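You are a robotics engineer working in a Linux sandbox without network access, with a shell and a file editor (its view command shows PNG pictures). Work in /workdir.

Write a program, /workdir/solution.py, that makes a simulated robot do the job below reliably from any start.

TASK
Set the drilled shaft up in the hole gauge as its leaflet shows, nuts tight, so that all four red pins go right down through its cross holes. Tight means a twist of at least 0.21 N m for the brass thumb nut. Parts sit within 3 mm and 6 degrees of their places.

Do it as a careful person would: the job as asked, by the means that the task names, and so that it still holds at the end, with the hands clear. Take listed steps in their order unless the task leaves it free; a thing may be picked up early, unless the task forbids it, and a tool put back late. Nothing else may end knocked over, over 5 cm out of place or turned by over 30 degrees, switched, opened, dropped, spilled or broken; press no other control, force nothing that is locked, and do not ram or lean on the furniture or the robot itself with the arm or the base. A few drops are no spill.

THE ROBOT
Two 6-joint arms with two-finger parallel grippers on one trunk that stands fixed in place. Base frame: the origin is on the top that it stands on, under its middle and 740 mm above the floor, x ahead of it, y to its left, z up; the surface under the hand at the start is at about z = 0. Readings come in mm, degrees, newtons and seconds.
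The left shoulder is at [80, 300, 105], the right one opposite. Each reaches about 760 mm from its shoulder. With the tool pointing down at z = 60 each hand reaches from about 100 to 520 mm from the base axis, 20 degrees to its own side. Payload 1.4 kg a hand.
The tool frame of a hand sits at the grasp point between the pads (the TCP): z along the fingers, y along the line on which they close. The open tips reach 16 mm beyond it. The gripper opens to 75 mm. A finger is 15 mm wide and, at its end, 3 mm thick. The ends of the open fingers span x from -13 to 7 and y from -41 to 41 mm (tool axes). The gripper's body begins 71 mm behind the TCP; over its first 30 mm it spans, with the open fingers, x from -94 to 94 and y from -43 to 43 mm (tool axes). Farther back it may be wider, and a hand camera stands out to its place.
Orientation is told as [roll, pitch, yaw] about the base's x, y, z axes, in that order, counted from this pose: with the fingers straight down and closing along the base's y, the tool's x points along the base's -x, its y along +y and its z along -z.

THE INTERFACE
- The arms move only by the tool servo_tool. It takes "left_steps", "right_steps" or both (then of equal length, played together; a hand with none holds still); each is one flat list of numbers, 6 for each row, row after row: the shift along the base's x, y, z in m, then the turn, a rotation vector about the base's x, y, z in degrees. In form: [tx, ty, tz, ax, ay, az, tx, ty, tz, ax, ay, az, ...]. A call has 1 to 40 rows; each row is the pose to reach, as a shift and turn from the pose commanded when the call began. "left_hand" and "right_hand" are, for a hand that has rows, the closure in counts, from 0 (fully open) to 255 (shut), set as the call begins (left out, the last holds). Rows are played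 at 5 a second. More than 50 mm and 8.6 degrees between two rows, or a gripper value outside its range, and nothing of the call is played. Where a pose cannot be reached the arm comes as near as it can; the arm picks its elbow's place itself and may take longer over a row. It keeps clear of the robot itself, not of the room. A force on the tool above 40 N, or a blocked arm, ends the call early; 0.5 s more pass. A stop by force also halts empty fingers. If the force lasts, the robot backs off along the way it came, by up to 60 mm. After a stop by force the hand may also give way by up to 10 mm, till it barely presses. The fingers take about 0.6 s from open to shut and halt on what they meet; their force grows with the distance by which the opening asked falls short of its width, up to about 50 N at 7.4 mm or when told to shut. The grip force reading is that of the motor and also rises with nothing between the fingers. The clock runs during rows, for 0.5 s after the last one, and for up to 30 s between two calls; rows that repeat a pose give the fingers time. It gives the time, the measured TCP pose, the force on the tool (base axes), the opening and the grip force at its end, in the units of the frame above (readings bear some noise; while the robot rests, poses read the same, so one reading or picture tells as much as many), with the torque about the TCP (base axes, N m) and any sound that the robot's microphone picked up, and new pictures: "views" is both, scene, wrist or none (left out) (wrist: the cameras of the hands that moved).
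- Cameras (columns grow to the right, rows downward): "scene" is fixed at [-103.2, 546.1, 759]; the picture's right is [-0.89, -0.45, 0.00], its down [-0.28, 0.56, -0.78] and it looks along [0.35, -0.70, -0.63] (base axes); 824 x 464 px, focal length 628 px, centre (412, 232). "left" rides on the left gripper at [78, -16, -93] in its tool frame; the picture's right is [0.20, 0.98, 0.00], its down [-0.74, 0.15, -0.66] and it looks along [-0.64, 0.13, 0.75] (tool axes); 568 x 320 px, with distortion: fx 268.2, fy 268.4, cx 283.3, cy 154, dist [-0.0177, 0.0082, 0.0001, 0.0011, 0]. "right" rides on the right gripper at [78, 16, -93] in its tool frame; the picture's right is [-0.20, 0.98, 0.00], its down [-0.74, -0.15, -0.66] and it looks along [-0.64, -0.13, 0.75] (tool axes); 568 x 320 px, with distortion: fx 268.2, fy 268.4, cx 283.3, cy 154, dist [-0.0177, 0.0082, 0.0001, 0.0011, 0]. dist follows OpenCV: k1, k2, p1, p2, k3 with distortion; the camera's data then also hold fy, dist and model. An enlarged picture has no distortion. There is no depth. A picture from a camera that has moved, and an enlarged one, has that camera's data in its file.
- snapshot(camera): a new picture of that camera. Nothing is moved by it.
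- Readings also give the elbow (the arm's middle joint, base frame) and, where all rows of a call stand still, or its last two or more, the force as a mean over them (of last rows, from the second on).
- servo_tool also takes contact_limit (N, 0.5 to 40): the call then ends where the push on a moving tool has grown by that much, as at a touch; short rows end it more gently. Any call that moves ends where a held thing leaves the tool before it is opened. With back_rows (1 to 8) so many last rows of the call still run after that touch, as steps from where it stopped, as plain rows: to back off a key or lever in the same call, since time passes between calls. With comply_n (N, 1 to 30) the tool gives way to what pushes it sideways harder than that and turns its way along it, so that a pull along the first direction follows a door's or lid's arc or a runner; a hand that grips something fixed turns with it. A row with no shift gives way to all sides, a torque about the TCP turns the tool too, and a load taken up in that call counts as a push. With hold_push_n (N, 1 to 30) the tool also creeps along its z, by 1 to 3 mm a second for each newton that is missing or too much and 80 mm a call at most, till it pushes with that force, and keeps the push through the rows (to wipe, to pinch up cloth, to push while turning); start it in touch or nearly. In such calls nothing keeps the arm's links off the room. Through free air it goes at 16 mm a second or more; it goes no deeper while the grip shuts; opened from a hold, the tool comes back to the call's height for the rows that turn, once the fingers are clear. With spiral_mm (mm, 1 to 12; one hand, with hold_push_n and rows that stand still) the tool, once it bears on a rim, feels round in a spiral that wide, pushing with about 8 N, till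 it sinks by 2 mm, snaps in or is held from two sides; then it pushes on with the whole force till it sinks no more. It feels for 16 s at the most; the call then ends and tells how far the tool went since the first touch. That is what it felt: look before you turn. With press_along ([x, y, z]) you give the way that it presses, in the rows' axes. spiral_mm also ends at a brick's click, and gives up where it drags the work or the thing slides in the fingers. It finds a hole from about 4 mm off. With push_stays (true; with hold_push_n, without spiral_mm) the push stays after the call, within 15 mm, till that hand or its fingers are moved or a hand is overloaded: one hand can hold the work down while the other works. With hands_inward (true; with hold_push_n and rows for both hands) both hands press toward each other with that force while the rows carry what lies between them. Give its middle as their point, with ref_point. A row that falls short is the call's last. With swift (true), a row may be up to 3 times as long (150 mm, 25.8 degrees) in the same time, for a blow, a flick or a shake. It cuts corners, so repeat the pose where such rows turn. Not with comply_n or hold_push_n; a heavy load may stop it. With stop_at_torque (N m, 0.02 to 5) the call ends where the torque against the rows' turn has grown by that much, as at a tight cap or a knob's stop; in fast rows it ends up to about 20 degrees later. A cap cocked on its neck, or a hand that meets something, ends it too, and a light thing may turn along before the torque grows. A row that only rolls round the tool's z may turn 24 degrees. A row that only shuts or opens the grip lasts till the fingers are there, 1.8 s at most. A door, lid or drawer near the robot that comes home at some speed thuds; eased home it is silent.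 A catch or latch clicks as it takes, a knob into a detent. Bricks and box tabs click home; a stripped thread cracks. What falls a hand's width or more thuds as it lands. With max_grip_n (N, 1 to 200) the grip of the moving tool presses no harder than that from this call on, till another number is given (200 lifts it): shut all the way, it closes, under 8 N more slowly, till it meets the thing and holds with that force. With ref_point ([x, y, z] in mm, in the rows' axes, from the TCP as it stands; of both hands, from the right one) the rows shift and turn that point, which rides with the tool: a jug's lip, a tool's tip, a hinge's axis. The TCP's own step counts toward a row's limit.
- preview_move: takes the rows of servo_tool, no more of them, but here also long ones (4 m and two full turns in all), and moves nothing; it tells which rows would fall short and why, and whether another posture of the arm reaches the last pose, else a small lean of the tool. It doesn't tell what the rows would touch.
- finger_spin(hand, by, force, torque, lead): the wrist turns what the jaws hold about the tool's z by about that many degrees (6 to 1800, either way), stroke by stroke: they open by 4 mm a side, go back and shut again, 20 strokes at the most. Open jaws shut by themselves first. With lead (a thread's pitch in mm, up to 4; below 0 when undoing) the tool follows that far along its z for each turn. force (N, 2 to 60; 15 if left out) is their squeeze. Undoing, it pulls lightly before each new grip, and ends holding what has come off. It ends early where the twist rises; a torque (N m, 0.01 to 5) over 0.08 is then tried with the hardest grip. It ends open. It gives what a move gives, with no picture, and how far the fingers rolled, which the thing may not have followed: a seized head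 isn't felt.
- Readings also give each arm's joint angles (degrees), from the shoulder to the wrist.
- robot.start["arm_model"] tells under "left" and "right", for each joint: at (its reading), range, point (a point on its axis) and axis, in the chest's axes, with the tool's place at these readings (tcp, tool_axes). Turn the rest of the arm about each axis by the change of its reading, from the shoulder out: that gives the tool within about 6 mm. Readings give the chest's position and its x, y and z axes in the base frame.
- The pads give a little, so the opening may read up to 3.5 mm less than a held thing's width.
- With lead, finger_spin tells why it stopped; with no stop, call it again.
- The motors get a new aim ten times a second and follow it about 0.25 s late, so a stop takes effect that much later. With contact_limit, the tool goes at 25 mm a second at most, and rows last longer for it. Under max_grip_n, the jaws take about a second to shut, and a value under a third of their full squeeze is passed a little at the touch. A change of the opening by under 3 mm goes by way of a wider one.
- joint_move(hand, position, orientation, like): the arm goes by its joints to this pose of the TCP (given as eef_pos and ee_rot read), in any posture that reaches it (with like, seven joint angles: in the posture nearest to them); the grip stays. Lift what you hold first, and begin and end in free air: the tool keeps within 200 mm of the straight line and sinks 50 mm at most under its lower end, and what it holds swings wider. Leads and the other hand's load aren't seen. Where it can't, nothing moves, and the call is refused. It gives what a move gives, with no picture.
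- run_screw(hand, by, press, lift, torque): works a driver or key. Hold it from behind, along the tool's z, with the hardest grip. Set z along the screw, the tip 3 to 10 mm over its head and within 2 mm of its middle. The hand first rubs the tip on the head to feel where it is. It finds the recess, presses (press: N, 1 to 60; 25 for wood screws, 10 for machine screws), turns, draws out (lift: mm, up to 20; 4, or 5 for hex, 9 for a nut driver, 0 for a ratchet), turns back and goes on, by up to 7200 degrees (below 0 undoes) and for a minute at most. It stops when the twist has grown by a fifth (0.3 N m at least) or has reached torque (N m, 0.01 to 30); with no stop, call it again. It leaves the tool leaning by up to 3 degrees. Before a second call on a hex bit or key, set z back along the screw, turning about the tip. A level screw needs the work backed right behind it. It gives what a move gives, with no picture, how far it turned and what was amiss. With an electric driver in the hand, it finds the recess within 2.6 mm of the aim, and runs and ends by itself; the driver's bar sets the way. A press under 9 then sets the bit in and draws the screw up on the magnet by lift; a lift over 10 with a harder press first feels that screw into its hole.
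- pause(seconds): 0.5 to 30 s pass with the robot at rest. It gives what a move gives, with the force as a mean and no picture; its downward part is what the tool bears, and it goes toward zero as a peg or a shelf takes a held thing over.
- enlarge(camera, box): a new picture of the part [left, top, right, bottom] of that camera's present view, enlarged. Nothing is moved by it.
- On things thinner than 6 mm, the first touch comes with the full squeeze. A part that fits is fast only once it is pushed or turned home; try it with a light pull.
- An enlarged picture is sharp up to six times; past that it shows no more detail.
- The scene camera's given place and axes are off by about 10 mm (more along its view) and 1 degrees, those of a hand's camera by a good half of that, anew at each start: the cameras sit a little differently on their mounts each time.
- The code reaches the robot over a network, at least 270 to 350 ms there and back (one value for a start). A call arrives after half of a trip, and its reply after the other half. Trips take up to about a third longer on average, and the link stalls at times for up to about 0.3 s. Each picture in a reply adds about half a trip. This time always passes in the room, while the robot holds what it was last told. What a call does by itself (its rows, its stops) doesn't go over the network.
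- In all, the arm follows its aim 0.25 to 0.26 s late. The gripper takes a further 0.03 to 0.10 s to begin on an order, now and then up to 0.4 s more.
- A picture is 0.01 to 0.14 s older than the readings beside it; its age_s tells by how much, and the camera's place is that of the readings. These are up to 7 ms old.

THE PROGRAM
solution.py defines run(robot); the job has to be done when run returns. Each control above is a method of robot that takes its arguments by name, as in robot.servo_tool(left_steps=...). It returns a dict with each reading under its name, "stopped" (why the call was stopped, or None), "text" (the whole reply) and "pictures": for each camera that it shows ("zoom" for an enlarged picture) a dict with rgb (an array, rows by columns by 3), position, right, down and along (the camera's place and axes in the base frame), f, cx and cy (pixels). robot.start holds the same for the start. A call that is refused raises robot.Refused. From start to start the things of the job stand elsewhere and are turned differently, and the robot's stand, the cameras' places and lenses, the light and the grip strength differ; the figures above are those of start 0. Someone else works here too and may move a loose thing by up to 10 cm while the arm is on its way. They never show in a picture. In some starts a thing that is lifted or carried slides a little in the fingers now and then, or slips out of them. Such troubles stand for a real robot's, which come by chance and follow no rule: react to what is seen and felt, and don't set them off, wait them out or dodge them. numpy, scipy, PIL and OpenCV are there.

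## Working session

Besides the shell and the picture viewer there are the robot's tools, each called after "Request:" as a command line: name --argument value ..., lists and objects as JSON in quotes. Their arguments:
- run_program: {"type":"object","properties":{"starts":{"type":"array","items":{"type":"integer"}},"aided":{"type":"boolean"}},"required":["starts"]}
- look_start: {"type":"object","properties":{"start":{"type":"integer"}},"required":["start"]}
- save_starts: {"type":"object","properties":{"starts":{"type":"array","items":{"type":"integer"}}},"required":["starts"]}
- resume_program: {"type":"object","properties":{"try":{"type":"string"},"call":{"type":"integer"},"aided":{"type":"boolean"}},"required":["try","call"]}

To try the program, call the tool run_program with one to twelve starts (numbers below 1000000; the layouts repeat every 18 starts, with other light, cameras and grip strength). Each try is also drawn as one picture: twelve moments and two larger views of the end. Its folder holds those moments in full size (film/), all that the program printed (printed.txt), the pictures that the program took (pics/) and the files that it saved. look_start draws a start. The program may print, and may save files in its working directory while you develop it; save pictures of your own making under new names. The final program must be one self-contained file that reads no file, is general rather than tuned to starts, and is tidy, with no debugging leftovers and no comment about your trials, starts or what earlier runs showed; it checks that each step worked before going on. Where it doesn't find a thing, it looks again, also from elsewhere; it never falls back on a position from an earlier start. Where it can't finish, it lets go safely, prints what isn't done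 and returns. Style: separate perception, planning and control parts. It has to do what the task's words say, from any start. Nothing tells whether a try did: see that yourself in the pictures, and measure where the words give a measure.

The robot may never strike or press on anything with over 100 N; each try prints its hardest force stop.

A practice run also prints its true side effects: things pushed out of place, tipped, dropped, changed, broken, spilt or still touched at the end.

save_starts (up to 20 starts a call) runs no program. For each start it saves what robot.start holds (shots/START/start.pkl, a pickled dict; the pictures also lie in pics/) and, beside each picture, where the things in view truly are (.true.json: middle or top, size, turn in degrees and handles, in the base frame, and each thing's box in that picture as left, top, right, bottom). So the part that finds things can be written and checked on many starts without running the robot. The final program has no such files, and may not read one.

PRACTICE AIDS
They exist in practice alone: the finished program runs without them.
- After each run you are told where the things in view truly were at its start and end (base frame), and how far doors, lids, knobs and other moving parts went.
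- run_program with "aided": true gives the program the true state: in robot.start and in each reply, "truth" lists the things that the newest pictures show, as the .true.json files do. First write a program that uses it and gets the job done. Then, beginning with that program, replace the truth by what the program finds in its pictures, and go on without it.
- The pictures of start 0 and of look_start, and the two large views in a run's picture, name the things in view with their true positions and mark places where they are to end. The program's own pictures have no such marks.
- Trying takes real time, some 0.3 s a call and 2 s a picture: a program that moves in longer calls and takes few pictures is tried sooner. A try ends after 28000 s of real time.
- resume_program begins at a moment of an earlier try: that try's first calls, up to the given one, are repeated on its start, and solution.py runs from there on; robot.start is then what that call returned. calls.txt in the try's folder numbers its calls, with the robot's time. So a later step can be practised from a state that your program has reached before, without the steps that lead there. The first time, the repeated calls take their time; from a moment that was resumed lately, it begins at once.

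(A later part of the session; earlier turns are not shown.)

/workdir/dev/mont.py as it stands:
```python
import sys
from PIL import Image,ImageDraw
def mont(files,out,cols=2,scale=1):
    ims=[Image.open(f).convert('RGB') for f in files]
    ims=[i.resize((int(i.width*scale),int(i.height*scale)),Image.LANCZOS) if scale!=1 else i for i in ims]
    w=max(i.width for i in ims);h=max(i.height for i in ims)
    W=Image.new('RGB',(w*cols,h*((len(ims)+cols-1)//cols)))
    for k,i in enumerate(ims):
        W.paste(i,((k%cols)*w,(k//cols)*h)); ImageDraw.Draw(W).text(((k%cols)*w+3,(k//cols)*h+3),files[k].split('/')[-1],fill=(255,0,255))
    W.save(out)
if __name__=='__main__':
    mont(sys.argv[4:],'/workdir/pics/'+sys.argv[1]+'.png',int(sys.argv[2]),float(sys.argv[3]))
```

```bash
cd /workdir; grep -E "TROUBLE|MOVE| short \[|END" runs/022_start37/log.txt | cut -c1-170; echo; grep -E "TROUBLE|MOVE| short \[|END" runs/022_start41/log.txt | cut -c1-170; cat dev/f.sh
```

```text
 216 MOVE call 70 real 126 vee block 2 left c14 from [133. -67.   2.] tilt 0>0 open 66>66 w46 short 0
 287 MOVE call 96 real 160 vee block 1 right c22 from [ 220. -374.    1.] tilt 15>15 open 66>66 w46 short 0
 353 MOVE call 122 real 200 shaft right c33 from [395.   7.  19.] tilt 0>0 open 30>30 w10 short 0
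 358 MOVE call 124 real 204 shaft right c40 from [405.   4.  20.] tilt -16>-15 open 30>30 w10 short 0
 374 MOVE call 130 real 218 shaft right c31 from [397.   5.  19.] tilt 1>0 open 30>30 w10 short 0
 472 MOVE call 157 real 277 shaft right c29 from [399.   8.  21.] tilt 1>0 open 30>30 w10 short 0
 502 MOVE call 166 real 295 shaft right c31 from [396.   7.  19.] tilt 1>0 open 30>30 w10 short 0
 582 MOVE call 185 real 336 shaft right c31 from [398.   5.  21.] tilt 1>0 open 30>30 w10 short 0
 624 MOVE call 196 real 360 shaft right c28 from [397.   7.  20.] tilt 1>0 open 30>30 w10 short 0
 638 MOVE call 201 real 369 shaft right c25 from [399.  12.  23.] tilt 1>0 open 30>30 w10 short 0
 715 MOVE call 225 real 415 shaft right c28 from [399.   8.  21.] tilt 0>0 open 30>30 w10 short 0
 748 MOVE call 236 real 436 shaft right c35 from [396.   7.  19.] tilt 1>0 open 30>30 w10 short 0
 763 MOVE call 241 real 445 shaft right c27 from [398.  10.  21.] tilt 0>0 open 30>30 w10 short 0
 795 MOVE call 251 real 466 shaft right c29 from [397.   6.  20.] tilt 0>0 open 30>30 w10 short 0
 808 MOVE call 256 real 476 shaft right c27 from [397.   9.  21.] tilt 0>0 open 30>30 w10 short 0
 831 MOVE call 261 real 488 shaft right c28 from [397.   6.  20.] tilt 1>0 open 30>30 w10 short 0
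 867 MOVE call 273 real 514 shaft right c28 from [397.   7.  20.] tilt 1>0 open 30>30 w10 short 0
 881 MOVE call 278 real 523 shaft right c29 from [397.   9.  21.] tilt 0>0 open 30>30 w10 short 0
 899 TROUBLE the shaft is not seen between the fingers
 919 MOVE call 289 real 554 shaft left c204 from [377.  -2.  18.] tilt 39>40 open 17>30 w10 short 0
 964 TROUBLE the fingers did not close on the shaft
 968 MOVE call 299 real 579 shaft left c318 from [388.  -6.  20.] tilt 8>40 open 30>30 w10 short 0
 979 MOVE call 301 real 592 shaft right c111 from [387.  -5.  21.] tilt -21>-42 open 30>30 w10 short 0
1052 MOVE call 328 real 627 bar right c13 from [ 385. -345.    1.] tilt 0>0 open 48>48 w28 short 0
1463 MOVE call 461 real 923 thumb nut 2 right c6 from [ 160. -400.    0.] tilt 0>0 open 50>50 w30 short 0
1765 MOVE call 570 real 1131 thumb nut 1 right c7 from [ 259. -316.    1.] tilt 2>0 open 50>50 w30 short 0
2050 MOVE call 673 real 1340 pin 1 left c122 from [149.  29.   7.] tilt 0>0 open 34>34 w14 relay [125.  -2.   7.]
2115 MOVE call 689 real 1373 pin 1 right c87 from [138.  81.   7.] tilt -28>62 open 34>34 w14 short 4
2203 MOVE call 719 real 1421 pin 3 right c76 from [125.  -2.   7.] tilt -35>55 open 34>21 w14 short 0
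2278 MOVE call 745 real 1464 pin 4 right c65 from [314.  68.  34.] tilt 1>0 open 34>34 w14 short 0
2351 MOVE call 772 real 1502 pin 2 right c60 from [311. 109.  35.] tilt 1>0 open 34>34 w14 short 0
2448 END real 1551 cpu 396

 203 MOVE call 74 real 101 vee block 1 right c18 from [ 148. -223.    1.] tilt 15>15 open 66>66 w46 short 0
 253 MOVE call 93 real 128 vee block 2 right c12 from [ 296. -382.    3.] tilt 0>0 open 66>66 w46 short 0
 315 MOVE call 118 real 164 shaft left c31 from [383. 158.  21.] tilt 1>10 open 30>30 w10 short 0
 384 MOVE call 146 real 198 bar right c39 from [ 399. -140.    1.] tilt 1>0 open 35>48 w28 short 0
 452 MOVE call 172 real 246 thumb nut 1 right c3 from [ 292. -243.   -0.] tilt 1>0 open 50>50 w30 short 0
 727 MOVE call 276 real 436 thumb nut 2 right c10 from [ 331. -119.   -0.] tilt -15>-15 open 50>50 w30 short 0
 745 MOVE call 281 real 445 thumb nut 2 right c49 from [ 409. -145.   -0.] tilt -31>-30 open 50>50 w30 short 0
 915 TROUBLE the thumb nut 2 does not go into its seat
 939 MOVE call 357 real 590 thumb nut 2 right c17 from [ 329. -213.    2.] tilt -15>-15 open 50>50 w30 short 0
1232 MOVE call 471 real 821 pin 1 left c283 from [296. 141.   7.] tilt -21>-15 open 21>34 w14 relay [125.  45.   7.]
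1298 MOVE call 486 real 872 pin 1 left c248 from [316. 238.   8.] tilt -30>-30 open 34>34 w14 relay [350.  20.   7.]
1368 MOVE call 501 real 924 pin 1 left c178 from [ 93. 172.   8.] tilt 10>10 open 34>34 w14 relay [ 41. 115.   7.]
1429 MOVE call 516 real 959 pin 2 right c92 from [ 42. 117.   7.] tilt -35>55 open 34>26 w14 short 4
1516 MOVE call 544 real 1013 pin 1 right c92 from [351.  18.   6.] tilt -35>55 open 34>26 w14 short 4
1595 MOVE call 572 real 1063 pin 3 right c92 from [126.  46.   6.] tilt -35>55 open 34>21 w14 short 4
1660 MOVE call 596 real 1100 pin 4 left c41 from [239. 168.  34.] tilt 0>0 open 34>34 w14 short 0
1765 END real 1154 cpu 169
#!/bin/bash
# usage: f.sh run_start from to [exclude]
grep -v -E "gauge|cand|twist|search|${4:-XXXX}" /workdir/runs/$1/log.txt | grep -v -E "confirm.*[0-9] $" | awk -v a=$2 -v b=$3 '$1>=a && $1<=b' | sed 's/, /,/g' | cut -c1-${W:-150}
```

```bash
cd /workdir; awk '$1>=345 && $1<=1052' runs/022_start37/log.txt | grep -v gauge | sed 's/, /,/g' | cut -c1-140 | head -130
```

```text
 345     load vee block s0.95 v0.86  [-0.0,0.0,-0.0,-0.0,-0.0,-0.0] #72
 345   sight vee block 1 [[0.3,0.1,0.9],[0.4,0.1,1.1]] cmd [0.3,-0.2,-3.3] F [1.0,1.1,1.1] w 45.6
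 353     check vee block s0.98 v1.00  [0.8,1.2] #75
 353 MOVE call 122 real 200 shaft right c33 from [395.   7.  19.] tilt 0>0 open 30>30 w10 short 0
 358     confirm shaft s0.62 v0.47 [404.9,4.4,20.4] 162.6 #76
 358 MOVE call 124 real 204 shaft right c40 from [405.   4.  20.] tilt -16>-15 open 30>30 w10 short 0
 363     confirm shaft s0.30 v0.85 [399.6,6.6,20.9] 174.9 #77
 370     cand shaft s0.71 v1.00 [395.6,7.8,20.5] 0.8 #78
 370 search right [350.0,-37.1,10.0] {'shaft': 1} #79
 374     confirm pin s0.94 v0.80 [315.9,65.1,34.2] 242.4 
 374     confirm pin holder s0.97 v0.46 [291.6,85.3,-0.6] 271.3 
 374     cand shaft s0.77 v1.00 [396.9,5.4,19.0] 0.75 #80
 374 search right [397.0,9.9,21.0] {} #81
 374 MOVE call 130 real 218 shaft right c31 from [397.   5.  19.] tilt 1>0 open 30>30 w10 short 0
 388     confirm pin s0.07 v0.80 [316.9,65.9,35.1] 291.9 #82
 388     confirm pin s0.18 v0.78 [310.1,111.2,35.2] 319.3 #83
 388     confirm pin holder s0.26 v0.81 [290.6,86.7,-0.3] 318.0 #84
 388     cand shaft s0.48 v0.84 [387.8,-2.0,22.5] 0.77 #85
 388     cand shaft s0.28 v0.93 [369.6,-50.6,21.1] 0.53 #86
 388 search right [350.0,-37.1,10.0] {'shaft': 1} #87
 394     confirm pin s0.95 v0.79 [315.3,66.2,34.7] 242.2 
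 394     confirm pin holder s0.96 v0.44 [291.0,86.8,-1.0] 271.0 
 394     cand shaft s0.72 v1.00 [396.4,7.0,19.0] 0.76 #88
 394     cand shaft s0.34 v0.86 [329.5,291.0,21.0] 0.66 #89
 394 search right [387.0,-5.1,21.0] {'shaft': 1} #90
 406     confirm thumb nut s0.95 v0.48 [259.1,-313.9,-0.4] 349.0 
 406     confirm bar s0.89 v0.68 [385.7,-344.8,-1.1] 387.7 
 406     cand shaft s0.69 v0.97 [397.1,6.6,20.6] 0.64 #91
 406 search right [362.0,-75.1,21.0] {'shaft': 1} #92
 417     confirm pin s0.93 v0.81 [313.6,66.3,34.7] 219.4 
 417     confirm pin holder s0.96 v0.67 [289.4,86.5,-1.4] 247.0 
 417     cand shaft s0.70 v1.00 [395.6,7.3,19.1] 0.75 #93
 417 search right [369.5,29.9,21.0] {'shaft': 1} #94
 423     confirm pin s0.93 v0.70 [315.4,64.2,34.2] 256.2 
 423     confirm pin s1.00 v0.15 [312.1,107.6,34.6] 280.1 
 423     confirm pin holder s0.97 v0.36 [291.5,84.3,-0.4] 286.6 
 423 search right [417.0,-7.6,21.0] {'shaft': 1} #95
 436     cand shaft s0.26 v1.00 [379.9,285.6,20.9] 0.43 #96
 436 search left [337.0,279.9,21.0] {'shaft': 1} #97
 446     confirm pin s0.95 v0.81 [314.1,64.5,35.1] 297.3 
 446     confirm pin s0.96 v0.84 [310.6,108.5,35.1] 278.5 
 446     confirm pin holder s0.97 v0.83 [290.8,85.8,1.7] 303.6 
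 446 search left [382.0,212.4,21.0] {'shaft': 1} #98
 452     cand shaft s0.29 v0.61 [306.9,186.2,21.0] 0.45 #99
 452     cand shaft s0.26 v0.98 [378.4,277.5,20.6] 0.41 #100
 452 search left [384.5,274.9,21.0] {'shaft': 1} #101
 456     cand shaft s0.28 v0.62 [275.8,186.3,21.0] 0.46 #102
 456     cand shaft s0.27 v0.98 [378.6,277.5,20.7] 0.41 #103
 456 search left [384.5,274.9,21.0] {'shaft': 1} #104
 464     confirm pin s0.95 v0.77 [314.3,65.5,35.1] 314.4 
 464     confirm pin s0.96 v0.79 [310.7,109.9,35.4] 291.3 
 464     confirm pin holder s0.99 v0.96 [291.5,87.3,1.8] 322.5 
 464 search left [382.0,212.4,21.0] {'shaft': 1} #105
 468     confirm pin s0.90 v1.00 [138.4,82.1,7.8] 282.9 
 468     confirm pin s0.94 v1.00 [151.5,28.8,7.7] 284.5 
 468     confirm pin holder s0.97 v0.63 [291.8,86.0,2.1] 278.7 
 468 search left [232.0,52.4,21.0] {'shaft': 1} #106
 472     confirm pin s0.96 v0.81 [316.9,67.0,34.9] 298.8 
 472     confirm pin s0.95 v0.82 [313.3,111.2,34.9] 284.3 
 472     confirm pin s0.93 v1.00 [138.5,83.1,7.3] 301.8 
 472     confirm pin s0.97 v0.82 [152.2,29.9,7.0] 320.0 
 472     confirm pin holder s0.69 v0.82 [289.7,87.8,1.7] 296.0 
 472     cand shaft s0.85 v0.93 [399.1,7.6,21.2] 0.57 #107
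 472 search left [237.0,174.9,21.0] {} #108
 472 MOVE call 157 real 277 shaft right c29 from [399.   8.  21.] tilt 1>0 open 30>30 w10 short 0
 495     confirm pin s0.26 v0.79 [310.5,68.7,35.2] 293.3 #109
 495     confirm pin s0.19 v0.78 [312.2,111.9,35.2] 320.1 #110
 495     confirm pin holder s0.48 v0.85 [285.9,85.9,-0.1] 320.6 #111
 495     cand shaft s0.67 v0.94 [397.9,10.0,21.3] 0.76 #112
 495     cand shaft s0.30 v0.93 [368.7,-62.6,20.8] 0.54 #113
 495 search right [350.0,-37.1,10.0] {'shaft': 1} #114
 502     confirm pin s0.94 v0.80 [315.1,66.3,34.6] 244.1 
 502     confirm pin holder s0.97 v0.44 [290.7,86.8,-1.4] 274.2 
 502     cand shaft s0.73 v1.00 [396.2,7.2,19.0] 0.76 #115
 502     cand shaft s0.40 v0.87 [331.7,282.9,22.0] 0.64 #116
 502 search right [387.0,-5.1,21.0] {} #117
 502 MOVE call 166 real 295 shaft right c31 from [396.   7.  19.] tilt 1>0 open 30>30 w10 short 0
 516     confirm pin s0.33 v0.80 [310.1,68.2,35.2] 292.6 #118
 516     confirm pin s0.19 v0.78 [312.3,110.5,35.0] 319.3 #119
 516     confirm pin holder s0.27 v0.84 [289.2,83.3,0.8] 320.0 #120
 516 search right [350.0,-37.1,10.0] {'shaft': 1} #121
 525     confirm thumb nut s0.93 v0.56 [258.5,-312.5,-0.7] 348.7 
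 525     confirm bar s0.90 v0.67 [384.6,-343.5,-1.7] 388.5 
 525     cand shaft s0.66 v1.00 [396.7,6.4,19.4] 0.63 #122
 525 search right [359.5,-80.1,21.0] {'shaft': 1} #123
 536     confirm pin s0.94 v0.79 [314.3,67.1,34.5] 237.9 
 536     confirm pin holder s0.97 v0.39 [290.2,87.3,-0.7] 268.2 
 536     cand shaft s0.71 v1.00 [396.1,7.7,19.6] 0.76 #124
 536 search right [384.5,-7.6,21.0] {'shaft': 1} #125
 550     cand shaft s0.25 v1.00 [379.6,281.9,21.0] 0.43 #126
 550 search left [337.0,277.4,21.0] {'shaft': 1} #127
 561     confirm pin s0.95 v0.81 [313.9,64.7,35.3] 298.3 
 561     confirm pin s0.97 v0.84 [310.5,108.7,35.1] 279.8 
 561     confirm pin holder s0.97 v0.83 [290.6,86.1,1.7] 304.9 
 561 search left [382.0,212.4,21.0] {'shaft': 1} #128
 566     cand shaft s0.29 v0.59 [306.1,186.3,20.9] 0.45 #129
 566     cand shaft s0.26 v0.99 [378.5,277.2,20.6] 0.4 #130
 566 search left [384.5,277.4,21.0] {'shaft': 1} #131
 573     cand shaft s0.38 v1.00 [407.6,242.8,19.9] 0.37 #132
 573 search left [337.0,277.4,21.0] {'shaft': 1} #133
 582     confirm pin s0.95 v1.00 [315.1,65.2,35.0] 260.5 
 582     confirm pin s0.93 v1.00 [310.8,109.1,34.8] 256.3 
 582     confirm pin holder s1.00 v0.94 [291.4,85.8,2.4] 272.4 
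 582     cand shaft s0.94 v0.95 [397.6,5.4,21.0] 0.8 #134
 582     cand shaft s0.60 v0.91 [397.3,5.7,21.6] 0.52 #135
 582 search left [349.5,99.9,21.0] {} #136
 582 MOVE call 185 real 336 shaft right c31 from [398.   5.  21.] tilt 1>0 open 30>30 w10 short 0
 606     confirm pin s0.18 v0.80 [313.1,68.3,35.1] 293.9 #137
 606     confirm pin s0.18 v0.78 [311.4,109.5,35.0] 319.6 #138
 606     confirm pin holder s0.47 v0.83 [285.4,86.9,-1.1] 320.7 #139
 606     cand shaft s0.49 v0.84 [387.9,-2.2,22.2] 0.76 #140
 606     cand shaft s0.30 v0.93 [369.7,-50.9,21.1] 0.53 #141
 606 search right [350.0,-37.1,10.0] {'shaft': 1} #142
 612     confirm pin s0.93 v0.80 [315.0,66.0,34.4] 244.2 
 612     confirm pin holder s0.97 v0.44 [290.7,86.6,-1.4] 274.2 
 612     cand shaft s0.70 v1.00 [396.3,6.8,19.1] 0.75 #143
 612     cand shaft s0.36 v0.91 [336.8,274.6,20.8] 0.65 #144
 612 search right [387.0,-5.1,21.0] {'shaft': 1} #145
 624     confirm thumb nut s0.94 v0.50 [258.8,-313.4,-0.5] 348.6 
 624     confirm bar s0.95 v0.67 [385.3,-344.6,-1.5] 387.4 
 624     cand shaft s0.76 v0.97 [397.0,6.5,20.2] 0.64 #146
 624 search right [362.0,-75.1,21.0] {} #147
 624 MOVE call 196 real 360 shaft right c28 from [397.   7.  20.] tilt 1>0 open 30>30 w10 short 0
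 638     confirm pin s0.07 v0.80 [315.8,66.7,35.0] 293.6 #148
 638     confirm pin s0.10 v0.78 [311.1,109.1,35.0] 320.0 #149
 638     confirm pin holder s0.45 v0.87 [286.9,87.7,0.4] 321.1 #150
 638     cand shaft s0.77 v0.97 [398.7,11.8,22.5] 0.78 #151
 638     cand shaft s0.30 v0.94 [371.7,-45.5,21.1] 0.53 #152
 638 search right [350.0,-37.1,10.0] {} #153
 638 MOVE call 201 real 369 shaft right c25 from [399.  12.  23.] tilt 1>0 open 30>30 w10 short 0
```

```bash
cd /workdir/dev; cat src/40_bench.py
```

```text
# ======================================================================================
# Perception: finding things and keeping track of them
# ======================================================================================

CELL = 2.5          # of the maps on which footprints are sought
ROUND = 30          # footprints shorter than this are taken as discs


class View:
    """What a hand's camera shows from one posture: its whole picture and enlarged parts."""

    def __init__(self, picture, model, joints, opening, enlarge):
        self.pictures, self.model, self.joints, self.enlarge = [picture], model, joints, enlarge
        self.fingers, self._free = finger_cover(opening), None

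    @property
    def camera(self):
        return self.model.camera(self.joints)

    def zoom(self, points, border):
        """Adds an enlarged picture of points in the room, with a border around them, unless there is one."""
        whole, points = self.pictures[0], carry(inverse(self.camera), points)
        pixels, border = whole.project(points), border * whole.focal[0] / max(points[:, 2].mean(), 50)
        low, high = (np.clip(corner, 0, whole.size) for corner in (pixels.min(0) - border, pixels.max(0) + border))
        share = max(((high - low) / whole.size).max(), 0.17)
        if share < 0.75 and not any(p.focal[0] * share > 0.7 * whole.focal[0] and p.contains(p.project(points), 8).all()
                                    for p in self.pictures):
            size = (share * whole.size).astype(int)
            corner = np.clip((low + high - size) / 2, 1, whole.size - size - 1).astype(int)
            self.pictures.append(self.enlarge(np.r_[corner, corner + size].tolist()))

    def shows(self, points):
        """The pixels of points in the room, and whether the hand leaves them in sight."""
        whole = self.pictures[0]
        if self._free is None:
            columns, rows = np.meshgrid(*(np.arange(2, size, 4) for size in whole.size))
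            ends = carry(self.model.mount, 300 * whole.rays(np.c_[columns.ravel(), rows.ravel()]))
            self._free = ~self.fingers.hides(self.model.mount[:3, 3], ends, 1.5).reshape(rows.shape)
        points = carry(inverse(self.camera), points)
        pixels = whole.project(points)
        cells = np.clip(pixels / 4, 0, np.array(self._free.shape[::-1]) - 1).astype(int)
        return pixels, whole.contains(pixels, 2) & (points[..., 2] > 30) & self._free[cells[..., 1], cells[..., 0]]

    def fit(self, shape, guess, covariance, covers=(), reaches=(4, 2, 1, 0.5), begins=()):
        """As fit_shape, with all poses in the room, from the best of some begins; covers lists (shape, pose)."""
        camera = self.camera
        back = inverse(camera)
        covers = [(self.fingers, inverse(self.model.mount), 1.0)] + [(c, back @ place, -0.4) for c, place in covers]
        guess, prior = back @ guess, np.linalg.inv(covariance)

        def merit(fit):
            move = as_move(inverse(guess) @ fit.pose)
            return fit.merit * (1 - 0.008 * move @ prior @ move)

        rough = [fit_shape(shape, guess, covariance, self.pictures, covers, reaches[:2], back @ begin) for begin in begins]
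        begin = max(rough, key=merit).pose if rough else None
        fit = fit_shape(shape, guess, covariance, self.pictures, covers, reaches[bool(rough):], begin)
        fit.pose = camera @ fit.pose
        return fit


def scatter(place, covariance, count):
    """A pose, and others spread around it as its covariance suggests."""
    moves = np.random.default_rng(0).normal(0, 1.2, (count // 2, 6)) @ np.linalg.cholesky(covariance).T
    return [place] + [place @ small_move(sign * move) for move in moves for sign in (1, -1)]


def rolls(place):
    """A shaft's pose, turned about its axis through all that looks different."""
    return [place @ pose(rotation=rot_x(roll)) for roll in range(-90, 90, 10)]


def refine_shaft(view, fit, covers):
    """Improves a shaft's fit by trying it farther along its axis and turned about it, as its outline hides both."""
    for stage in ("along", "about", "along"):
        if 0.35 < fit.score < 0.9:
            begins = rolls(fit.pose) if stage == "about" else [fit.pose @ pose(x * X) for x in np.arange(-52, 53, 4.33)]
            covariance = spread((60 if stage == "along" else 3, 1.5, 1.5), (60 if stage == "about" else 8, 1, 1))
            other = view.fit(SHAFT.shape, fit.pose, covariance, covers, (3, 1.5, 0.8, 0.5), begins)
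            if other.score > fit.score + 0.03 and other.seen > 0.7 * fit.seen:
                fit = other
    return fit


def level_spread(place, shift, height, tilt, yaw):
    """Covariance of a thing's pose from its deviations along and about the room's axes."""
    return spread((shift, shift, height), (tilt, tilt, yaw), pose(rotation=place[:3, :3].T))


def level_grid(low, high, step, level):
    x, y = np.mgrid[low[0]:high[0]:step, low[1]:high[1]:step]
    return np.dstack([x, y, np.full(x.shape, float(level))])


def footprint_masks(footprint, yaw):
    """The inside of a footprint, and a band around it."""
    length, width = footprint
    reach = int((np.hypot(length, width) + 18) / CELL)
    x, y = np.tensordot(rot_z(-yaw)[:2, :2], CELL * np.mgrid[-reach:reach + 1, -reach:reach + 1], 1)
    gap = np.hypot(x, y) - length if length < ROUND else np.maximum(np.abs(x) - length, np.abs(y) - width)
    masks = ramp(-gap, 0, width / 2), (gap > 2) & (gap < 9 + min(width, 20) / 3)
    return [(mask / mask.sum()).astype(np.float32) for mask in masks]


def footprints(view, lie, area, most):
    """Where in an area (low and high corner) a lie's tint fills its footprint: (merit, frame), best first."""
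    (length, width), (low, high) = lie.footprint, np.asarray(area, float)
    grid = level_grid(low - length, high + length, CELL, lie.level)
    pixels, shown = view.shows(grid)
    grid = grid[..., :2]
    if not shown.any():
        return []
    tint = lie.tint(cv2.blur(view.pictures[0].rgb, (3, 3))).astype(np.float32)
    tint = cv2.remap(tint, pixels.astype(np.float32), None, cv2.INTER_LINEAR)
    maps = np.dstack([tint * shown, shown]).astype(np.float32)
    yaws = [0] if length < ROUND else np.arange(0, 90 if length == width else 180, np.clip(40 * width / length, 3, 10))
    merits = []
    for yaw in yaws:
        inside, around = (cv2.filter2D(maps, -1, mask, borderType=cv2.BORDER_CONSTANT)
                          for mask in footprint_masks(lie.footprint, yaw))
        merits.append((inside[..., 0] / (inside[..., 1] + 0.05) - around[..., 0] / (around[..., 1] + 0.05))
                      * ramp(inside[..., 1], 0.15, 0.7))
    merit = np.max(merits, axis=0) * np.all((grid >= low) & (grid <= high), axis=2)
    found = []
    while len(found) < most and merit.max() > 0.25:
        cell = np.unravel_index(merit.argmax(), merit.shape)
        frame = pose((*grid[cell], 0), rot_z(yaws[int(np.argmax([m[cell] for m in merits]))]))
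        found.append((float(merit[cell]), frame))
        x, y = np.moveaxis((grid - grid[cell]) @ frame[:2, :2], -1, 0)
        merit[(np.abs(x) < length + 5) & (np.abs(y) < width + 5)] = 0
    return found


class Thing:
    """A thing with its pose, the height at which its middle rests and the distance it was measured from."""

    def __init__(self, kind, place):
        self.kind, self.pose, self.distance = kind, place, np.inf
        self.level = self.middle[2]

    @property
    def middle(self):
        return carry(self.pose, self.kind.middle)

    @property
    def corners(self):
        return carry(self.pose, self.kind.shape.corners)

    @property
    def boxes(self):
        return [upright_box(*box, self.pose) for box in self.kind.boxes]


def find_base(view, area):
    """The best fit of the gauge's base in a view, or None."""
    fits = []
    for _, frame in footprints(view, BASE.lies[0], area, 2):
        covariance = level_spread(frame, 15, 15, 5, 5)
        fits.append(view.fit(BASE.shape, frame, covariance, (), (20, 10, 5, 2.5, 1.5)))
        if fits[-1].score < 0.8:
            begins = scatter(frame, level_spread(frame, 15, 15, 2, 2), 24)
            fits.append(view.fit(BASE.shape, frame, covariance, (), (16, 8, 4, 2.5, 1.5), begins))
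    return max((fit for fit in fits if fit.score > 0.65 and fit.seen > 0.5), key=lambda fit: fit.merit, default=None)


def sight_base(view, frame):
    """The fit of the base in a view, where it is known to be about at frame; or None."""
    fit = view.fit(BASE.shape, frame, spread(8, 3), (), (12, 6, 3, 1.5, 1))
    if fit.score < 0.75:
        fit = find_base(view, (frame[:2, 3] - 70, frame[:2, 3] + 70))
        if fit and fit.pose[:3, 0] @ frame[:3, 0] < 0:
            fit.pose = fit.pose @ pose(rotation=rot_z(180))
    return fit if fit and fit.score > 0.68 and fit.seen > 0.4 else None


class Bench:
    """What is known of the gauge, of the parts that sit in it and of those that lie around."""

    def __init__(self, frame):
        self.frame = frame
        self.gauge, self.loose, self.seated, self.held = BASE.shape, [], {}, None
        self.rest, self.hints, self.looks = [], [], []
        self.strayed, self.upset = set(), set()     # kinds that have been lost, and that may have toppled
        x, y = frame[:2, 3]
        self.area = np.array([(50, y - 430), (x + 180, y + 290)])
        self.outskirts = self.area + [(-60, -140), (20, 140)]
        self.cells = level_grid(*self.outskirts, 20, 10)
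        self.unseen = np.all((self.cells[..., :2] >= self.area[0]) & (self.cells[..., :2] <= self.area[1]), axis=-1) * 1.0

    @property
    def things(self):
        return [Thing(BASE, self.frame)] + self.loose + list(self.seated.values())

    def missing(self, kind):
        return kind.count - sum(thing.kind is kind for thing in self.things + [self.held] if thing)

    @property
    def incomplete(self):
        return any(self.missing(kind) for kind in LOOSE_KINDS)

    def in_gauge(self, thing):
        return inverse(self.frame) @ thing.pose

    def spares(self, kind):
        return [thing for thing in self.loose if thing.kind is kind]

    def mark(self, seat, filled):
        """Notes whether a seat is filled; what sits in it helps to fix the gauge in pictures."""
        self.seated.pop(seat.name, None)
        if filled:
            self.seated[seat.name] = Thing(seat.kind, self.frame @ seat.pose)
        self.gauge = Shape()
        self.gauge.join(BASE.shape, pose())
        for other in SEATS:
            if other.name in self.seated:
                self.gauge.join(other.kind.shape, other.pose)

    def covers(self, view, target, size, without=None):
        """The known things that may stand between the camera and a ball around a point."""
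        eye = view.camera[:3, 3]
        return [(thing.kind.shape, thing.pose) for thing in self.things
                if thing is not without and line_distances(thing.middle, eye, target) < thing.kind.size + size]

    def measure(self, view, thing, guess, covariance, reaches, begins=()):
        covers = self.covers(view, thing.middle, thing.kind.size, thing)
        return view.fit(thing.kind.shape, guess, covariance, covers, reaches, begins)

    def confirm(self, view, thing):
        """Measures a loose thing anew; gives whether it is there, or None if the view cannot tell."""
        distance = norm(thing.middle - view.camera[:3, 3])
        if distance > 400 or not view.shows(thing.middle)[1]:
            return None
        guess = shifted(thing.pose, (thing.level - thing.middle[2]) * Z)
        covariance = level_spread(guess, 4, 1.5, 2, 3 if thing.kind.size > 50 else 8)
        if thing.kind is SHAFT:
            covariance[3, 3] = 12 ** 2
        begins = scatter(guess, covariance, 0 if distance > 250 else 40 if thing.kind is SHAFT else 10)
        fit = self.measure(view, thing, guess, covariance, (4, 2, 1.2, 0.7), begins)
        if thing.kind is SHAFT and distance < 250:
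            fit = refine_shaft(view, fit, self.covers(view, thing.middle, SHAFT.size, thing))
        trace('confirm', thing.kind, view, fit, distance, guess)  #DEV
        if thing.kind in (VEE, NUT) and distance < 250 and fit.score < 0.85 and self.reconsider(view, thing, fit.score):
            return True
        if fit.seen > 0.3 and fit.score > thing.kind.found - 0.1:
            if distance < thing.distance + 20:
                thing.pose, thing.distance = fit.pose, distance
            return True
        return False if fit.seen > 0.6 and fit.score < 0.55 * thing.kind.found and distance < 290 else None

    def reconsider(self, view, thing, score):
        """Tries all ways in which a thing may lie where it is; gives whether one beats a score and is taken over."""
        if thing.kind not in self.upset:
            return False
        frame = pose((*carry(thing.pose, thing.kind.heart)[:2], thing.level - thing.middle[2] + thing.corners[:, 2].min()))
        fit, other = max((self.identify(view, thing.kind, lie, frame, thing) for lie in thing.kind.lies),
                         key=lambda pair: pair[0].score)
        trace('cand', thing.kind, view, fit, -1, frame)  #DEV
        if fit.seen < 0.5 or fit.score < max(score + 0.07, 0.8):
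            return False
        thing.pose, thing.level, thing.distance = other.pose, other.level, other.distance
        return True

    def sight_gauge(self, view, frame, seat=None):
        """The gauge's pose as a view shows it, where it is about at frame and a seat may be filled; or None."""
        covers = [(thing.kind.shape, thing.pose) for thing in self.loose + [self.held]
                  if thing and norm(thing.middle - frame[:3, 3]) < 200]
        covers += [(seat.kind.shape, frame @ seat.pose)] if seat else []
        covariance = spread(2.5, 0.8)
        fit = view.fit(self.gauge, frame, covariance, covers, (4, 2, 1, 0.6))
        if fit.score < 0.72:
            fit = view.fit(self.gauge, frame, covariance, covers, (4, 2, 1, 0.6), scatter(frame, 2 * covariance, 12))
        trace('gauge', self.gauge, view, fit, as_move(inverse(frame) @ fit.pose), frame)  #DEV
        return fit.pose if fit.score > 0.45 else None

    def sight_seat(self, view, frame, seat):
        """The pose, in the gauge's frame, of a part that stands in or on a seat; None if none is seen."""
        guess = frame @ seat.pose
        covariance = level_spread(guess, 1.0, seat.entry, 1.0 if seat.kind is BAR else 2.5, 2)
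        begins = [shifted(guess, height * Z) for height in np.arange(0, seat.entry + 2, 3)]
        if seat.kind is SHAFT:
            covariance = spread((1, 0.7, 2), (40, 1, 1))
            begins += rolls(guess)
        view.zoom(np.vstack([carry(begin, np.clip(seat.kind.shape.corners, -45, 45)) for begin in begins]), 6)
        fit = view.fit(seat.kind.shape, guess, covariance, [(self.gauge, frame)], (3, 1.5, 0.8, 0.5), begins)
        trace('check', seat.kind, view, fit, np.array(misfit(seat, inverse(frame) @ fit.pose)), guess)  #DEV
        return inverse(frame) @ fit.pose if fit.score > seat.kind.found - 0.1 and fit.seen > 0.25 else None

    def sight_load(self, view, tool, load):
        """The pose in the hand of the held thing, which may have slid from where it was; or None."""
        kind, guess, pads = self.held.kind, tool @ load, inverse(load) @ pose(8 * Z)
        view.zoom(carry(guess, np.clip(kind.shape.corners, -45, 45)), 10)
        covariance = spread((1.5, 0.7, 1.5), (4 if kind is SHAFT else 1.5, 3, 1.5), pads)
        covers = self.covers(view, carry(guess, kind.middle), kind.size)
        fit = view.fit(kind.shape, guess, covariance, covers, (3, 1.5, 0.8, 0.5))
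        if fit.score < 0.88:
            covariance = spread((5, 0.7, 5), (15 if kind is SHAFT else 1.5, 6 if kind.size > 50 else 15, 1.5), pads)
            slid = view.fit(kind.shape, guess, covariance, covers, (3, 1.5, 0.8, 0.5), scatter(guess, covariance, 40))
            if slid.score > max(fit.score + 0.06, 0.75) and slid.support > fit.support:
                fit = slid
        trace('load', kind, view, fit, as_move(inverse(tool) @ fit.pose @ inverse(load)), guess)  #DEV
        return inverse(tool) @ fit.pose if fit.score > 0.5 else None

    def taken(self, point, kind):
        """Whether a point lies in or close to a known thing, other than what a kind is kept in."""
        boxes = [box for thing in self.things if (thing.kind, kind) != (HOLDER, PIN) for box in thing.boxes]
        return Obstacles(boxes + self.rest * (kind is not SHAFT)).clearance(np.r_[point, 0][None], -99) < 5

    def hidden(self, view, point):
        """Whether a known thing stands between the camera and a point."""
        return any(shape.hides(carry(inverse(place), view.camera[:3, 3]), carry(inverse(place), [point]), -0.5)[0]
                   for shape, place in self.covers(view, point, 0))

    def haunts(self, kind):
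        """The lies in which a kind is sought, each with its area; what has fallen may lie on other things."""
        area = self.outskirts if kind in self.strayed else self.area
        if kind not in self.upset or kind is HOLDER:
            return [(lie, area) for lie in kind.lies if not lie.fallen]
        plate = Thing(BASE, self.frame).corners[:, :2]
        floors = [(0, area), (PLATE, plate)]
        floors += [(thing.corners[:, 2].max(), thing.corners[:, :2]) for thing in self.spares(HOLDER) + self.spares(BAR)]
        floors += [(level, plate) for level, there in ((PLATE + 31, kind in (BAR, SHAFT)), (BAR_LEVEL + 12, "bar" in self.seated))
                   if there]
        return [(lie._replace(level=lie.level + top, poses=[shifted(place, top * Z) for place in lie.poses]),
                 (outline.min(0), outline.max(0))) for top, outline in floors for lie in kind.lies if not (top and lie.kept)]

    def identify(self, view, kind, lie, frame, without=None):
        """The best fit among the poses that share a footprint, and the thing in that pose."""
        things = [Thing(kind, frame @ place) for place in lie.poses]
        view.zoom(np.vstack([thing.corners for thing in things]), 5)
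        covers = self.covers(view, things[0].middle, kind.size, without)
        spreads = [level_spread(thing.pose, 5, 1.5, 2, 3 if kind.size > 50 else 10) for thing in things]
        rough = [view.fit(kind.shape, thing.pose, covariance, covers, (6, 3, 1.5))
                 for thing, covariance in zip(things, spreads)]
        best = int(np.argmax([fit.merit for fit in rough]))
        thing, begins = things[best], scatter(rough[best].pose, spreads[best] / 3, 16 * (kind is SHAFT))
        fit = view.fit(kind.shape, thing.pose, spreads[best], covers, (2, 1.5, 1, 0.6), begins)
        if kind is SHAFT:
            fit = refine_shaft(view, fit, covers)
        if kind in self.upset and 0.4 < fit.score < 0.85:
            covariance = level_spread(fit.pose, 5, 7, 6 if kind.size > 50 else 18, 3 if kind.size > 50 else 12)
            aslant = view.fit(kind.shape, fit.pose, covariance, covers, (5, 2.5, 1.2, 0.6), scatter(fit.pose, covariance, 30))
            if aslant.score > max(fit.score + 0.08, 0.8) and aslant.support > fit.support:
                fit, thing = aslant, Thing(kind, aslant.pose)
        thing.pose, thing.distance = fit.pose, norm(thing.middle - view.camera[:3, 3])
        return fit, thing

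    def discover(self, view, kind):
        """Adds the things of a kind that a view shows well, and notes where it hints at others."""
        eye, found, sights = view.camera[:3, 3], [], []
        least = kind.found if len(self.looks) > 10 else max(kind.found, 0.72)
        for lie, area in self.haunts(kind):
            for merit, frame in footprints(view, lie, area, kind.count + 1):
                heart = frame[:3, 3] + lie.level * Z
                if self.taken(heart, kind) or (kind.size < 50 and self.hidden(view, heart)):
                    continue
                outline = np.array([(1, 0), (-1, 0), (0, 1), (0, -1)]) * lie.footprint @ frame[:3, :2].T
                if norm(heart - eye) < 400 and merit > 0.35 and view.shows(heart + 0.8 * outline)[1].all():
                    fit, thing = self.identify(view, kind, lie, frame)
                    trace('cand', kind, view, fit, merit, frame)  #DEV
                    found.append((fit.score - 0.03 * lie.fallen, fit, thing))
                    merit *= fit.score
                self.hints.append((merit, kind, heart + 1.15 * outline))
        for _, fit, thing in sorted(found, key=lambda entry: -entry[0]):
            sight = unit(carry(fit.pose, kind.heart) - eye)
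            if (fit.score > least and fit.seen > (0.45 if kind is PIN else 0.7) and self.missing(kind)
                    and all(norm(sight - other) * thing.distance > 9 for other in sights)):
                sights.append(sight)
                self.loose.append(thing)
                if kind is SHAFT and not self.rest and thing.level > 20:
                    level = pose((*thing.middle[:2], 21), rot_z(heading(fit.pose[:3, 0])))
                    self.rest = [upright_box(*box, level) for box in SHAFT_REST]

    def review(self, view):
        """Checks the loose things in a view and looks in it for those that are missing."""
        for thing in list(self.loose):
            if self.confirm(view, thing) is False:
                self.lose(thing, thing.middle)
        for kind in LOOSE_KINDS:
            if self.missing(kind):
                self.discover(view, kind)
        shown = view.shows(self.cells)[1]
        self.unseen *= np.where(shown, 0.1 + 0.9 * ramp(np.linalg.norm(self.cells - view.camera[:3, 3], axis=-1), 300, 480), 1)

    def lose(self, thing, point, fallen=False):
        """Gives up what is known of a thing, which is likely to be near a point."""
        if fallen:
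            self.upset.add(thing.kind)
        self.loose = [other for other in self.loose if other is not thing]
        self.strayed.add(thing.kind)
        self.unseen = 0.2 * self.unseen + np.exp(-(np.linalg.norm(self.cells[..., :2] - point[:2], axis=-1) / 110) ** 2)
        self.hints, self.looks = [], []

    def doubt(self, kind):
        """Makes the next search for a kind go over everything anew."""
        self.strayed.add(kind)
        self.upset.add(kind)
        self.unseen[:] = 1
        self.hints, self.looks = [], []
```

```bash
cd /workdir/runs/022_start37; grep calibrated log.txt | cut -c1-220; python3 /workdir/dev/mont.py a 1 1 ov/076.jpg ov/077.jpg ov/085.jpg ov/112.jpg; awk '$1>=860 && $1<=1052' log.txt | grep -v -E "gauge|confirm pin|confirm bar|confirm thumb" | sed 's/, /,/g' | cut -c1-140 | head -50
```

```text
  32 calibrated right 4 1.32 frame [265.2, -103.5, 0.0] -89.7 off [0.3, 0.3, -0.1, 3.8, 0.5, 3.1] mount [-2.3, 4.4, -1.9, 0.2, -0.0, -0.2]
  59 calibrated right 11 0.71 frame [262.1, -107.1, 0.0] -90.1 off [0.1, 0.3, -1.1, 5.3, 0.2, 3.1] mount [-2.7, 4.7, -1.7, 0.2, 0.3, 0.1]
  90 calibrated left 3 0.24 frame [262.1, -107.1, 0.0] -90.1 off [0.2, -0.6, -1.1, 3.1, 0.2, 1.8] mount [-1.9, -1.3, 5.3, -0.2, -0.0, 0.2]
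 119 calibrated left 11 0.41 frame [262.1, -107.1, 0.0] -90.1 off [-0.0, -0.3, -1.2, 3.5, 0.3, 1.5] mount [-2.0, -1.4, 5.6, -0.4, -0.1, 0.2]
 867     cand shaft s0.75 v0.97 [397.2,6.5,20.4] 0.64 #228
 867 search right [362.0,-75.1,21.0] {} #229
 867 MOVE call 273 real 514 shaft right c28 from [397.   7.  20.] tilt 1>0 open 30>30 w10 short 0
 881     cand shaft s0.78 v0.92 [396.7,8.6,20.8] 0.78 #231
 881     cand shaft s0.34 v0.90 [369.3,-64.6,21.1] 0.52 #232
 881 search right [350.0,-37.1,10.0] {} #233
 881 MOVE call 278 real 523 shaft right c29 from [397.   9.  21.] tilt 0>0 open 30>30 w10 short 0
 890     confirm shaft s0.97 v0.41 [400.4,10.6,22.6] 149.9 #234
 899     at grip shaft s0.19 v0.40  [17.9,15.7,-4.3] #235
 899 TROUBLE the shaft is not seen between the fingers
 908     cand shaft s0.26 v0.90 [353.5,-65.5,21.3] 0.56 #239
 908 search right [350.0,-37.1,10.0] {'shaft': 1} #240
 919     cand shaft s0.77 v1.00 [377.2,-1.7,18.1] 0.6 #241
 919     cand shaft s0.57 v1.00 [384.0,-3.8,4.7] 0.71 #242
 919     cand shaft s0.33 v1.00 [366.4,16.0,5.0] 0.51 #243
 919 search right [369.5,-2.6,21.0] {} #244
 919 MOVE call 289 real 554 shaft left c204 from [377.  -2.  18.] tilt 39>40 open 17>30 w10 short 0
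 946     confirm shaft s0.78 v0.79 [378.8,-2.0,21.5] 174.0 #245
 955     at grip shaft s0.82 v0.63  [-3.2,11.2,8.7] #246
 958     at grip shaft s0.79 v0.62  [-3.1,10.9,8.8] #247
 961     at grip shaft s0.81 v0.66  [-3.4,10.8,9.5] #248
 964 gripped 0.0 10
 964 TROUBLE the fingers did not close on the shaft
 968 MOVE call 299 real 579 shaft left c318 from [388.  -6.  20.] tilt 8>40 open 30>30 w10 short 0
 979     confirm shaft s0.79 v0.85 [387.4,-5.4,21.4] 176.2 #249
 979 MOVE call 301 real 592 shaft right c111 from [387.  -5.  21.] tilt -21>-42 open 30>30 w10 short 0
1001     confirm shaft s0.92 v0.86 [388.2,-4.2,20.9] 172.8 #250
1010     at grip shaft s0.93 v0.88  [1.1,-0.9,0.3] #251
1012 gripped 8.8 10
1015     load shaft s0.93 v0.57  [-0.0,-0.3,0.4,-0.1,-0.5,0.1] #252
1021     load shaft s0.92 v0.57  [0.0,-0.1,-0.0,-0.2,0.1,-0.0] #253
1021   sight shaft [[1.7,-1.9,22.5],[1.5,-1.5,22.5],[1.7,-2.9,23.6],[1.5,-2.5,23.6]] cmd [-0.6,0.9,24.9] F [-0.5,-0.5,0.9] w 8.8
1026     load shaft s0.96 v0.57  [-0.1,0.0,0.2,0.3,-0.0,-0.1] #255
1026   sight shaft [[1.5,-3.2,11.0],[1.3,-3.2,11.0],[1.5,-2.1,12.9],[1.3,-2.0,12.9]] cmd [0.9,-1.9,13.2] F [-0.2,-1.9,-3.0] w 8.8
1030     load shaft s0.92 v0.57  [0.1,0.0,-0.1,0.1,0.0,-0.0] #257
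1030   sight shaft [[0.9,-0.7,15.7],[0.9,-0.6,15.7],[0.9,-1.2,16.0],[0.9,-1.1,16.0]] cmd [0.5,-0.7,16.3] F [0.0,1.2,-0.2] w 8.8
1034     load shaft s0.91 v0.57  [0.0,0.0,-0.0,0.0,0.0,-0.0] #259
1034   sight shaft [[0.6,0.0,15.9],[0.5,0.0,15.9],[0.5,-0.4,16.4],[0.5,-0.4,16.4]] cmd [0.4,-0.1,16.4] F [-0.1,-0.3,-1.4] w 8.8
1038     load shaft s0.94 v0.57  [-0.0,-0.0,0.0,-0.3,-0.0,0.1] #261
1038   sight shaft [[0.1,0.4,9.6],[0.1,0.4,9.6],[0.1,0.4,9.3],[0.1,0.3,9.3]] cmd [-0.1,-0.0,6.6] F [-0.4,-1.3,0.5] w 8.8
1041     load shaft s0.94 v0.57  [0.0,0.0,-0.0,0.1,0.0,-0.0] #263
1041   sight shaft [[0.4,0.4,1.0],[0.4,0.3,1.0],[0.4,0.2,1.0],[0.4,0.1,1.0]] cmd [0.1,0.0,-0.9] F [0.0,0.6,-0.7] w 8.8
1044     load shaft s0.94 v0.57  [-0.1,-0.0,0.2,-0.1,-0.1,0.0] #265
1044   sight shaft [[0.1,0.2,0.3],[0.1,0.1,0.3],[0.1,0.4,0.4],[0.1,0.3,0.4]] cmd [-0.7,-0.4,-3.5] F [-1.7,0.3,1.6] w 8.8
1052     check shaft s0.95 v0.83  [1.2,0.6] #268
1052 MOVE call 328 real 627 bar right c13 from [ 385. -345.    1.] tilt 0>0 open 48>48 w28 short 0
```

View /workdir/pics/a.png

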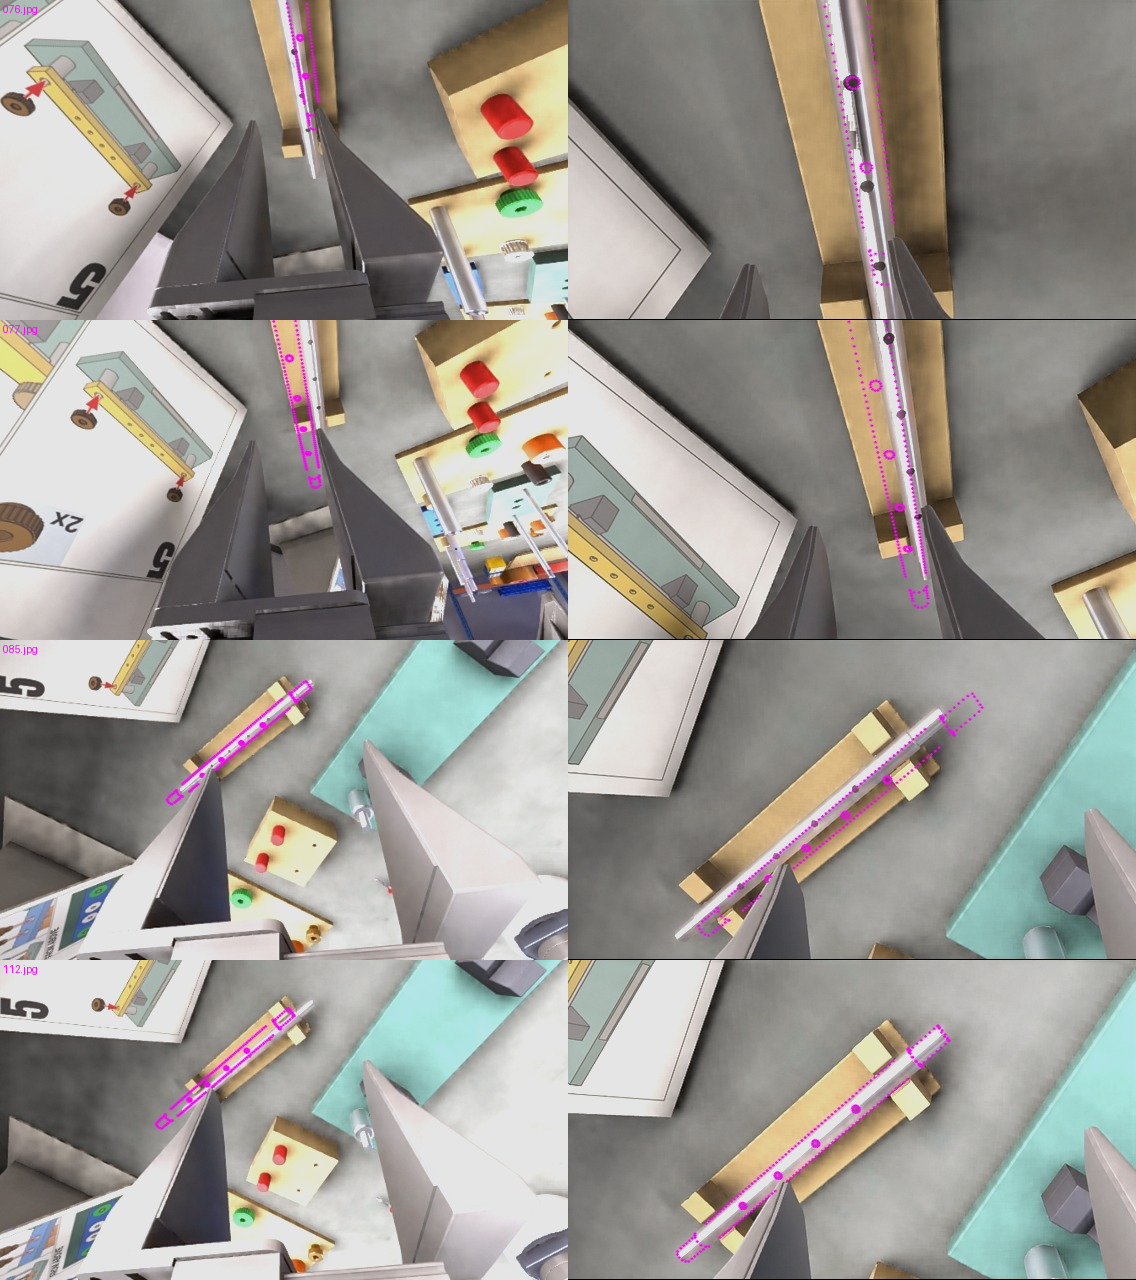

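```bash
cd /workdir/runs/022_start37; python3 - <<'E'
import pickle,numpy as np
np.set_printoptions(precision=1,suppress=True,linewidth=200)
P=pickle.load(open('plays.pkl','rb'))
for p in P:
    if 352<p[0]<400 or 470<p[0]<520 or 880<p[0]<965: print(round(p[0]),p[1],p[2],p[3],p[4],p[5],p[6]-p[5])
E
```

```text
353 right 10 glide draw_away [ 47.9  10.7 104.2  70.1  98.9 -44.4] [-0.1 -0.2  0.2  0.2  0.6  0. ]
358 right 9 follow dropping [ 44.3  55.5  31.   84.3  89.2 -28.1] [ 0.1 -1.7 -0.2 -7.8  1.  -0.4]
363 right 5 follow dropping [ 37.1  40.7  57.8  65.4  75.8 -32.8] [ 0.1  1.5 -2.8  2.4  1.2  0.1]
370 right 20 follow dropping [ 65.7  15.3  91.9  65.8 122.  -95.5] [-0.4 -0.2  0.1  0.1 -0.3 -0.1]
374 right 6 follow dropping [  52.6   42.2   52.9   80.9  103.6 -112.7] [-0.  -2.   2.6 -1.8  0.9  0.1]
384 right 19 follow dropping [ 43.8  56.6  29.   85.8  88.8 -28.1] [  0.2   0.3  -2.5 -11.7   1.1  -0.5]
388 right 14 follow dropping [ 52.6  26.7  67.7  81.9 103.5 -82.3] [-0.3  0.2 -1.   0.5 -0.1  0.2]
394 right 8 follow dropping [  52.5   37.    61.8   77.4  103.5 -112.3] [-0.2 -1.8  1.5 -0.1  0.1  0.2]
472 left 6 follow dropping [ 77.1 -11.  117.2  81.7 120.6 -72.5] [-0.1 -0.  -1.7  0.4  0.2 -1. ]
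485 left 40 follow dropping [-35.  -5. 100.  70.  90.   0.] [ 0.4  0.5 -2.   1.3  0.8  0.1]
491 right 24 follow dropping [ 44.1  56.6  28.5  85.2  89.4 -27.7] [ -0.1  -0.6  -1.3 -11.2   0.6   0.3]
495 right 14 follow dropping [ 52.6  26.7  67.7  81.9 103.5 -82.3] [-0.4  0.  -0.7  0.2 -0.2  0.3]
502 right 8 follow dropping [  52.5   37.    61.8   77.4  103.5 -112.3] [-0.3 -1.9  1.7 -0.5  0.2  0.1]
512 right 19 follow dropping [ 44.   56.9  28.5  86.   88.8 -28.1] [  0.1   0.2  -1.9 -12.4   1.   -0.5]
516 right 14 follow dropping [ 52.6  26.7  67.7  81.9 103.5 -82.3] [-0.4  0.4 -1.1  0.4 -0.1  0.1]
881 right 14 follow dropping [ 52.6  26.7  67.7  81.9 103.5 -82.3] [-0.3  0.3 -0.8  0.5  0.1  0.3]
890 right 14 follow dropping [ 44.2  56.5  28.7  85.4  89.  -28.2] [  0.2  -0.9   1.  -10.1   0.9  -0.5]
895 right 14 glide settle [ 43.6  59.3  27.9  84.7  87.6 -28.7] [ -0.1   0.2  -1.5 -11.5   0.7  -0.2]
899 right 15 glide pick [ 43.7  59.8  32.7  80.9  87.6 -28.7] [-0.1  0.6 -1.2 -4.5  1.1 -0. ]
901 right 3 grip recover [ 43.7  59.8  32.7  80.9  87.6 -28.7] [-0.2  0.3 -1.1 -4.9  1.2 -0.1]
904 right 10 glide draw_away [ 43.5  56.1  28.9  84.4  87.7 -28.8] [  0.    0.9  -2.8 -11.5   0.7  -0. ]
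908 right 14 follow dropping [ 52.6  26.7  67.7  81.9 103.5 -82.3] [-0.3  0.  -0.9  0.5 -0.2  0.3]
919 right 28 follow dropping [40.6 42.4 49.9 81.3 88.8 53.7] [-0.1  0.4 -2.5 -0.3  0.3 -1. ]
938 right 18 follow dropping [-35.  -5. 100.  70.  90.   0.] [ 0.3  1.7 -2.6  2.1  0.3  0.3]
946 left 33 follow dropping [ 47.4   3.7 126.9  11.5 108.5 114.4] [-0.3 -0.8 -2.2  2.9 -0.5 -0.1]
951 left 15 glide settle [ 48.4   6.  134.9  -6.5 113.1 112.4] [-0.  -0.7 -1.3  2.9  0.1  0.5]
955 left 16 glide pick [ 46.7  11.4 133.2 -10.8 111.9 111. ] [ 0.2 -1.3 -0.6 -0.1  0.3  0.1]
958 left 9 glide pick [ 46.6  12.1 132.7 -11.  112.3 111.3] [ 0.1 -1.3 -0.7  0.1 -0.1 -0.1]
961 left 9 glide pick [ 46.7  12.8 131.9 -10.9 113.  111.9] [ 0.1 -1.4 -0.5 -0.2 -0.1 -0. ]
964 left 3 grip pick [ 46.7  12.8 131.9 -10.9 113.  111.9] [ 0.1 -1.3 -0.5 -0.2 -0.2 -0. ]
```

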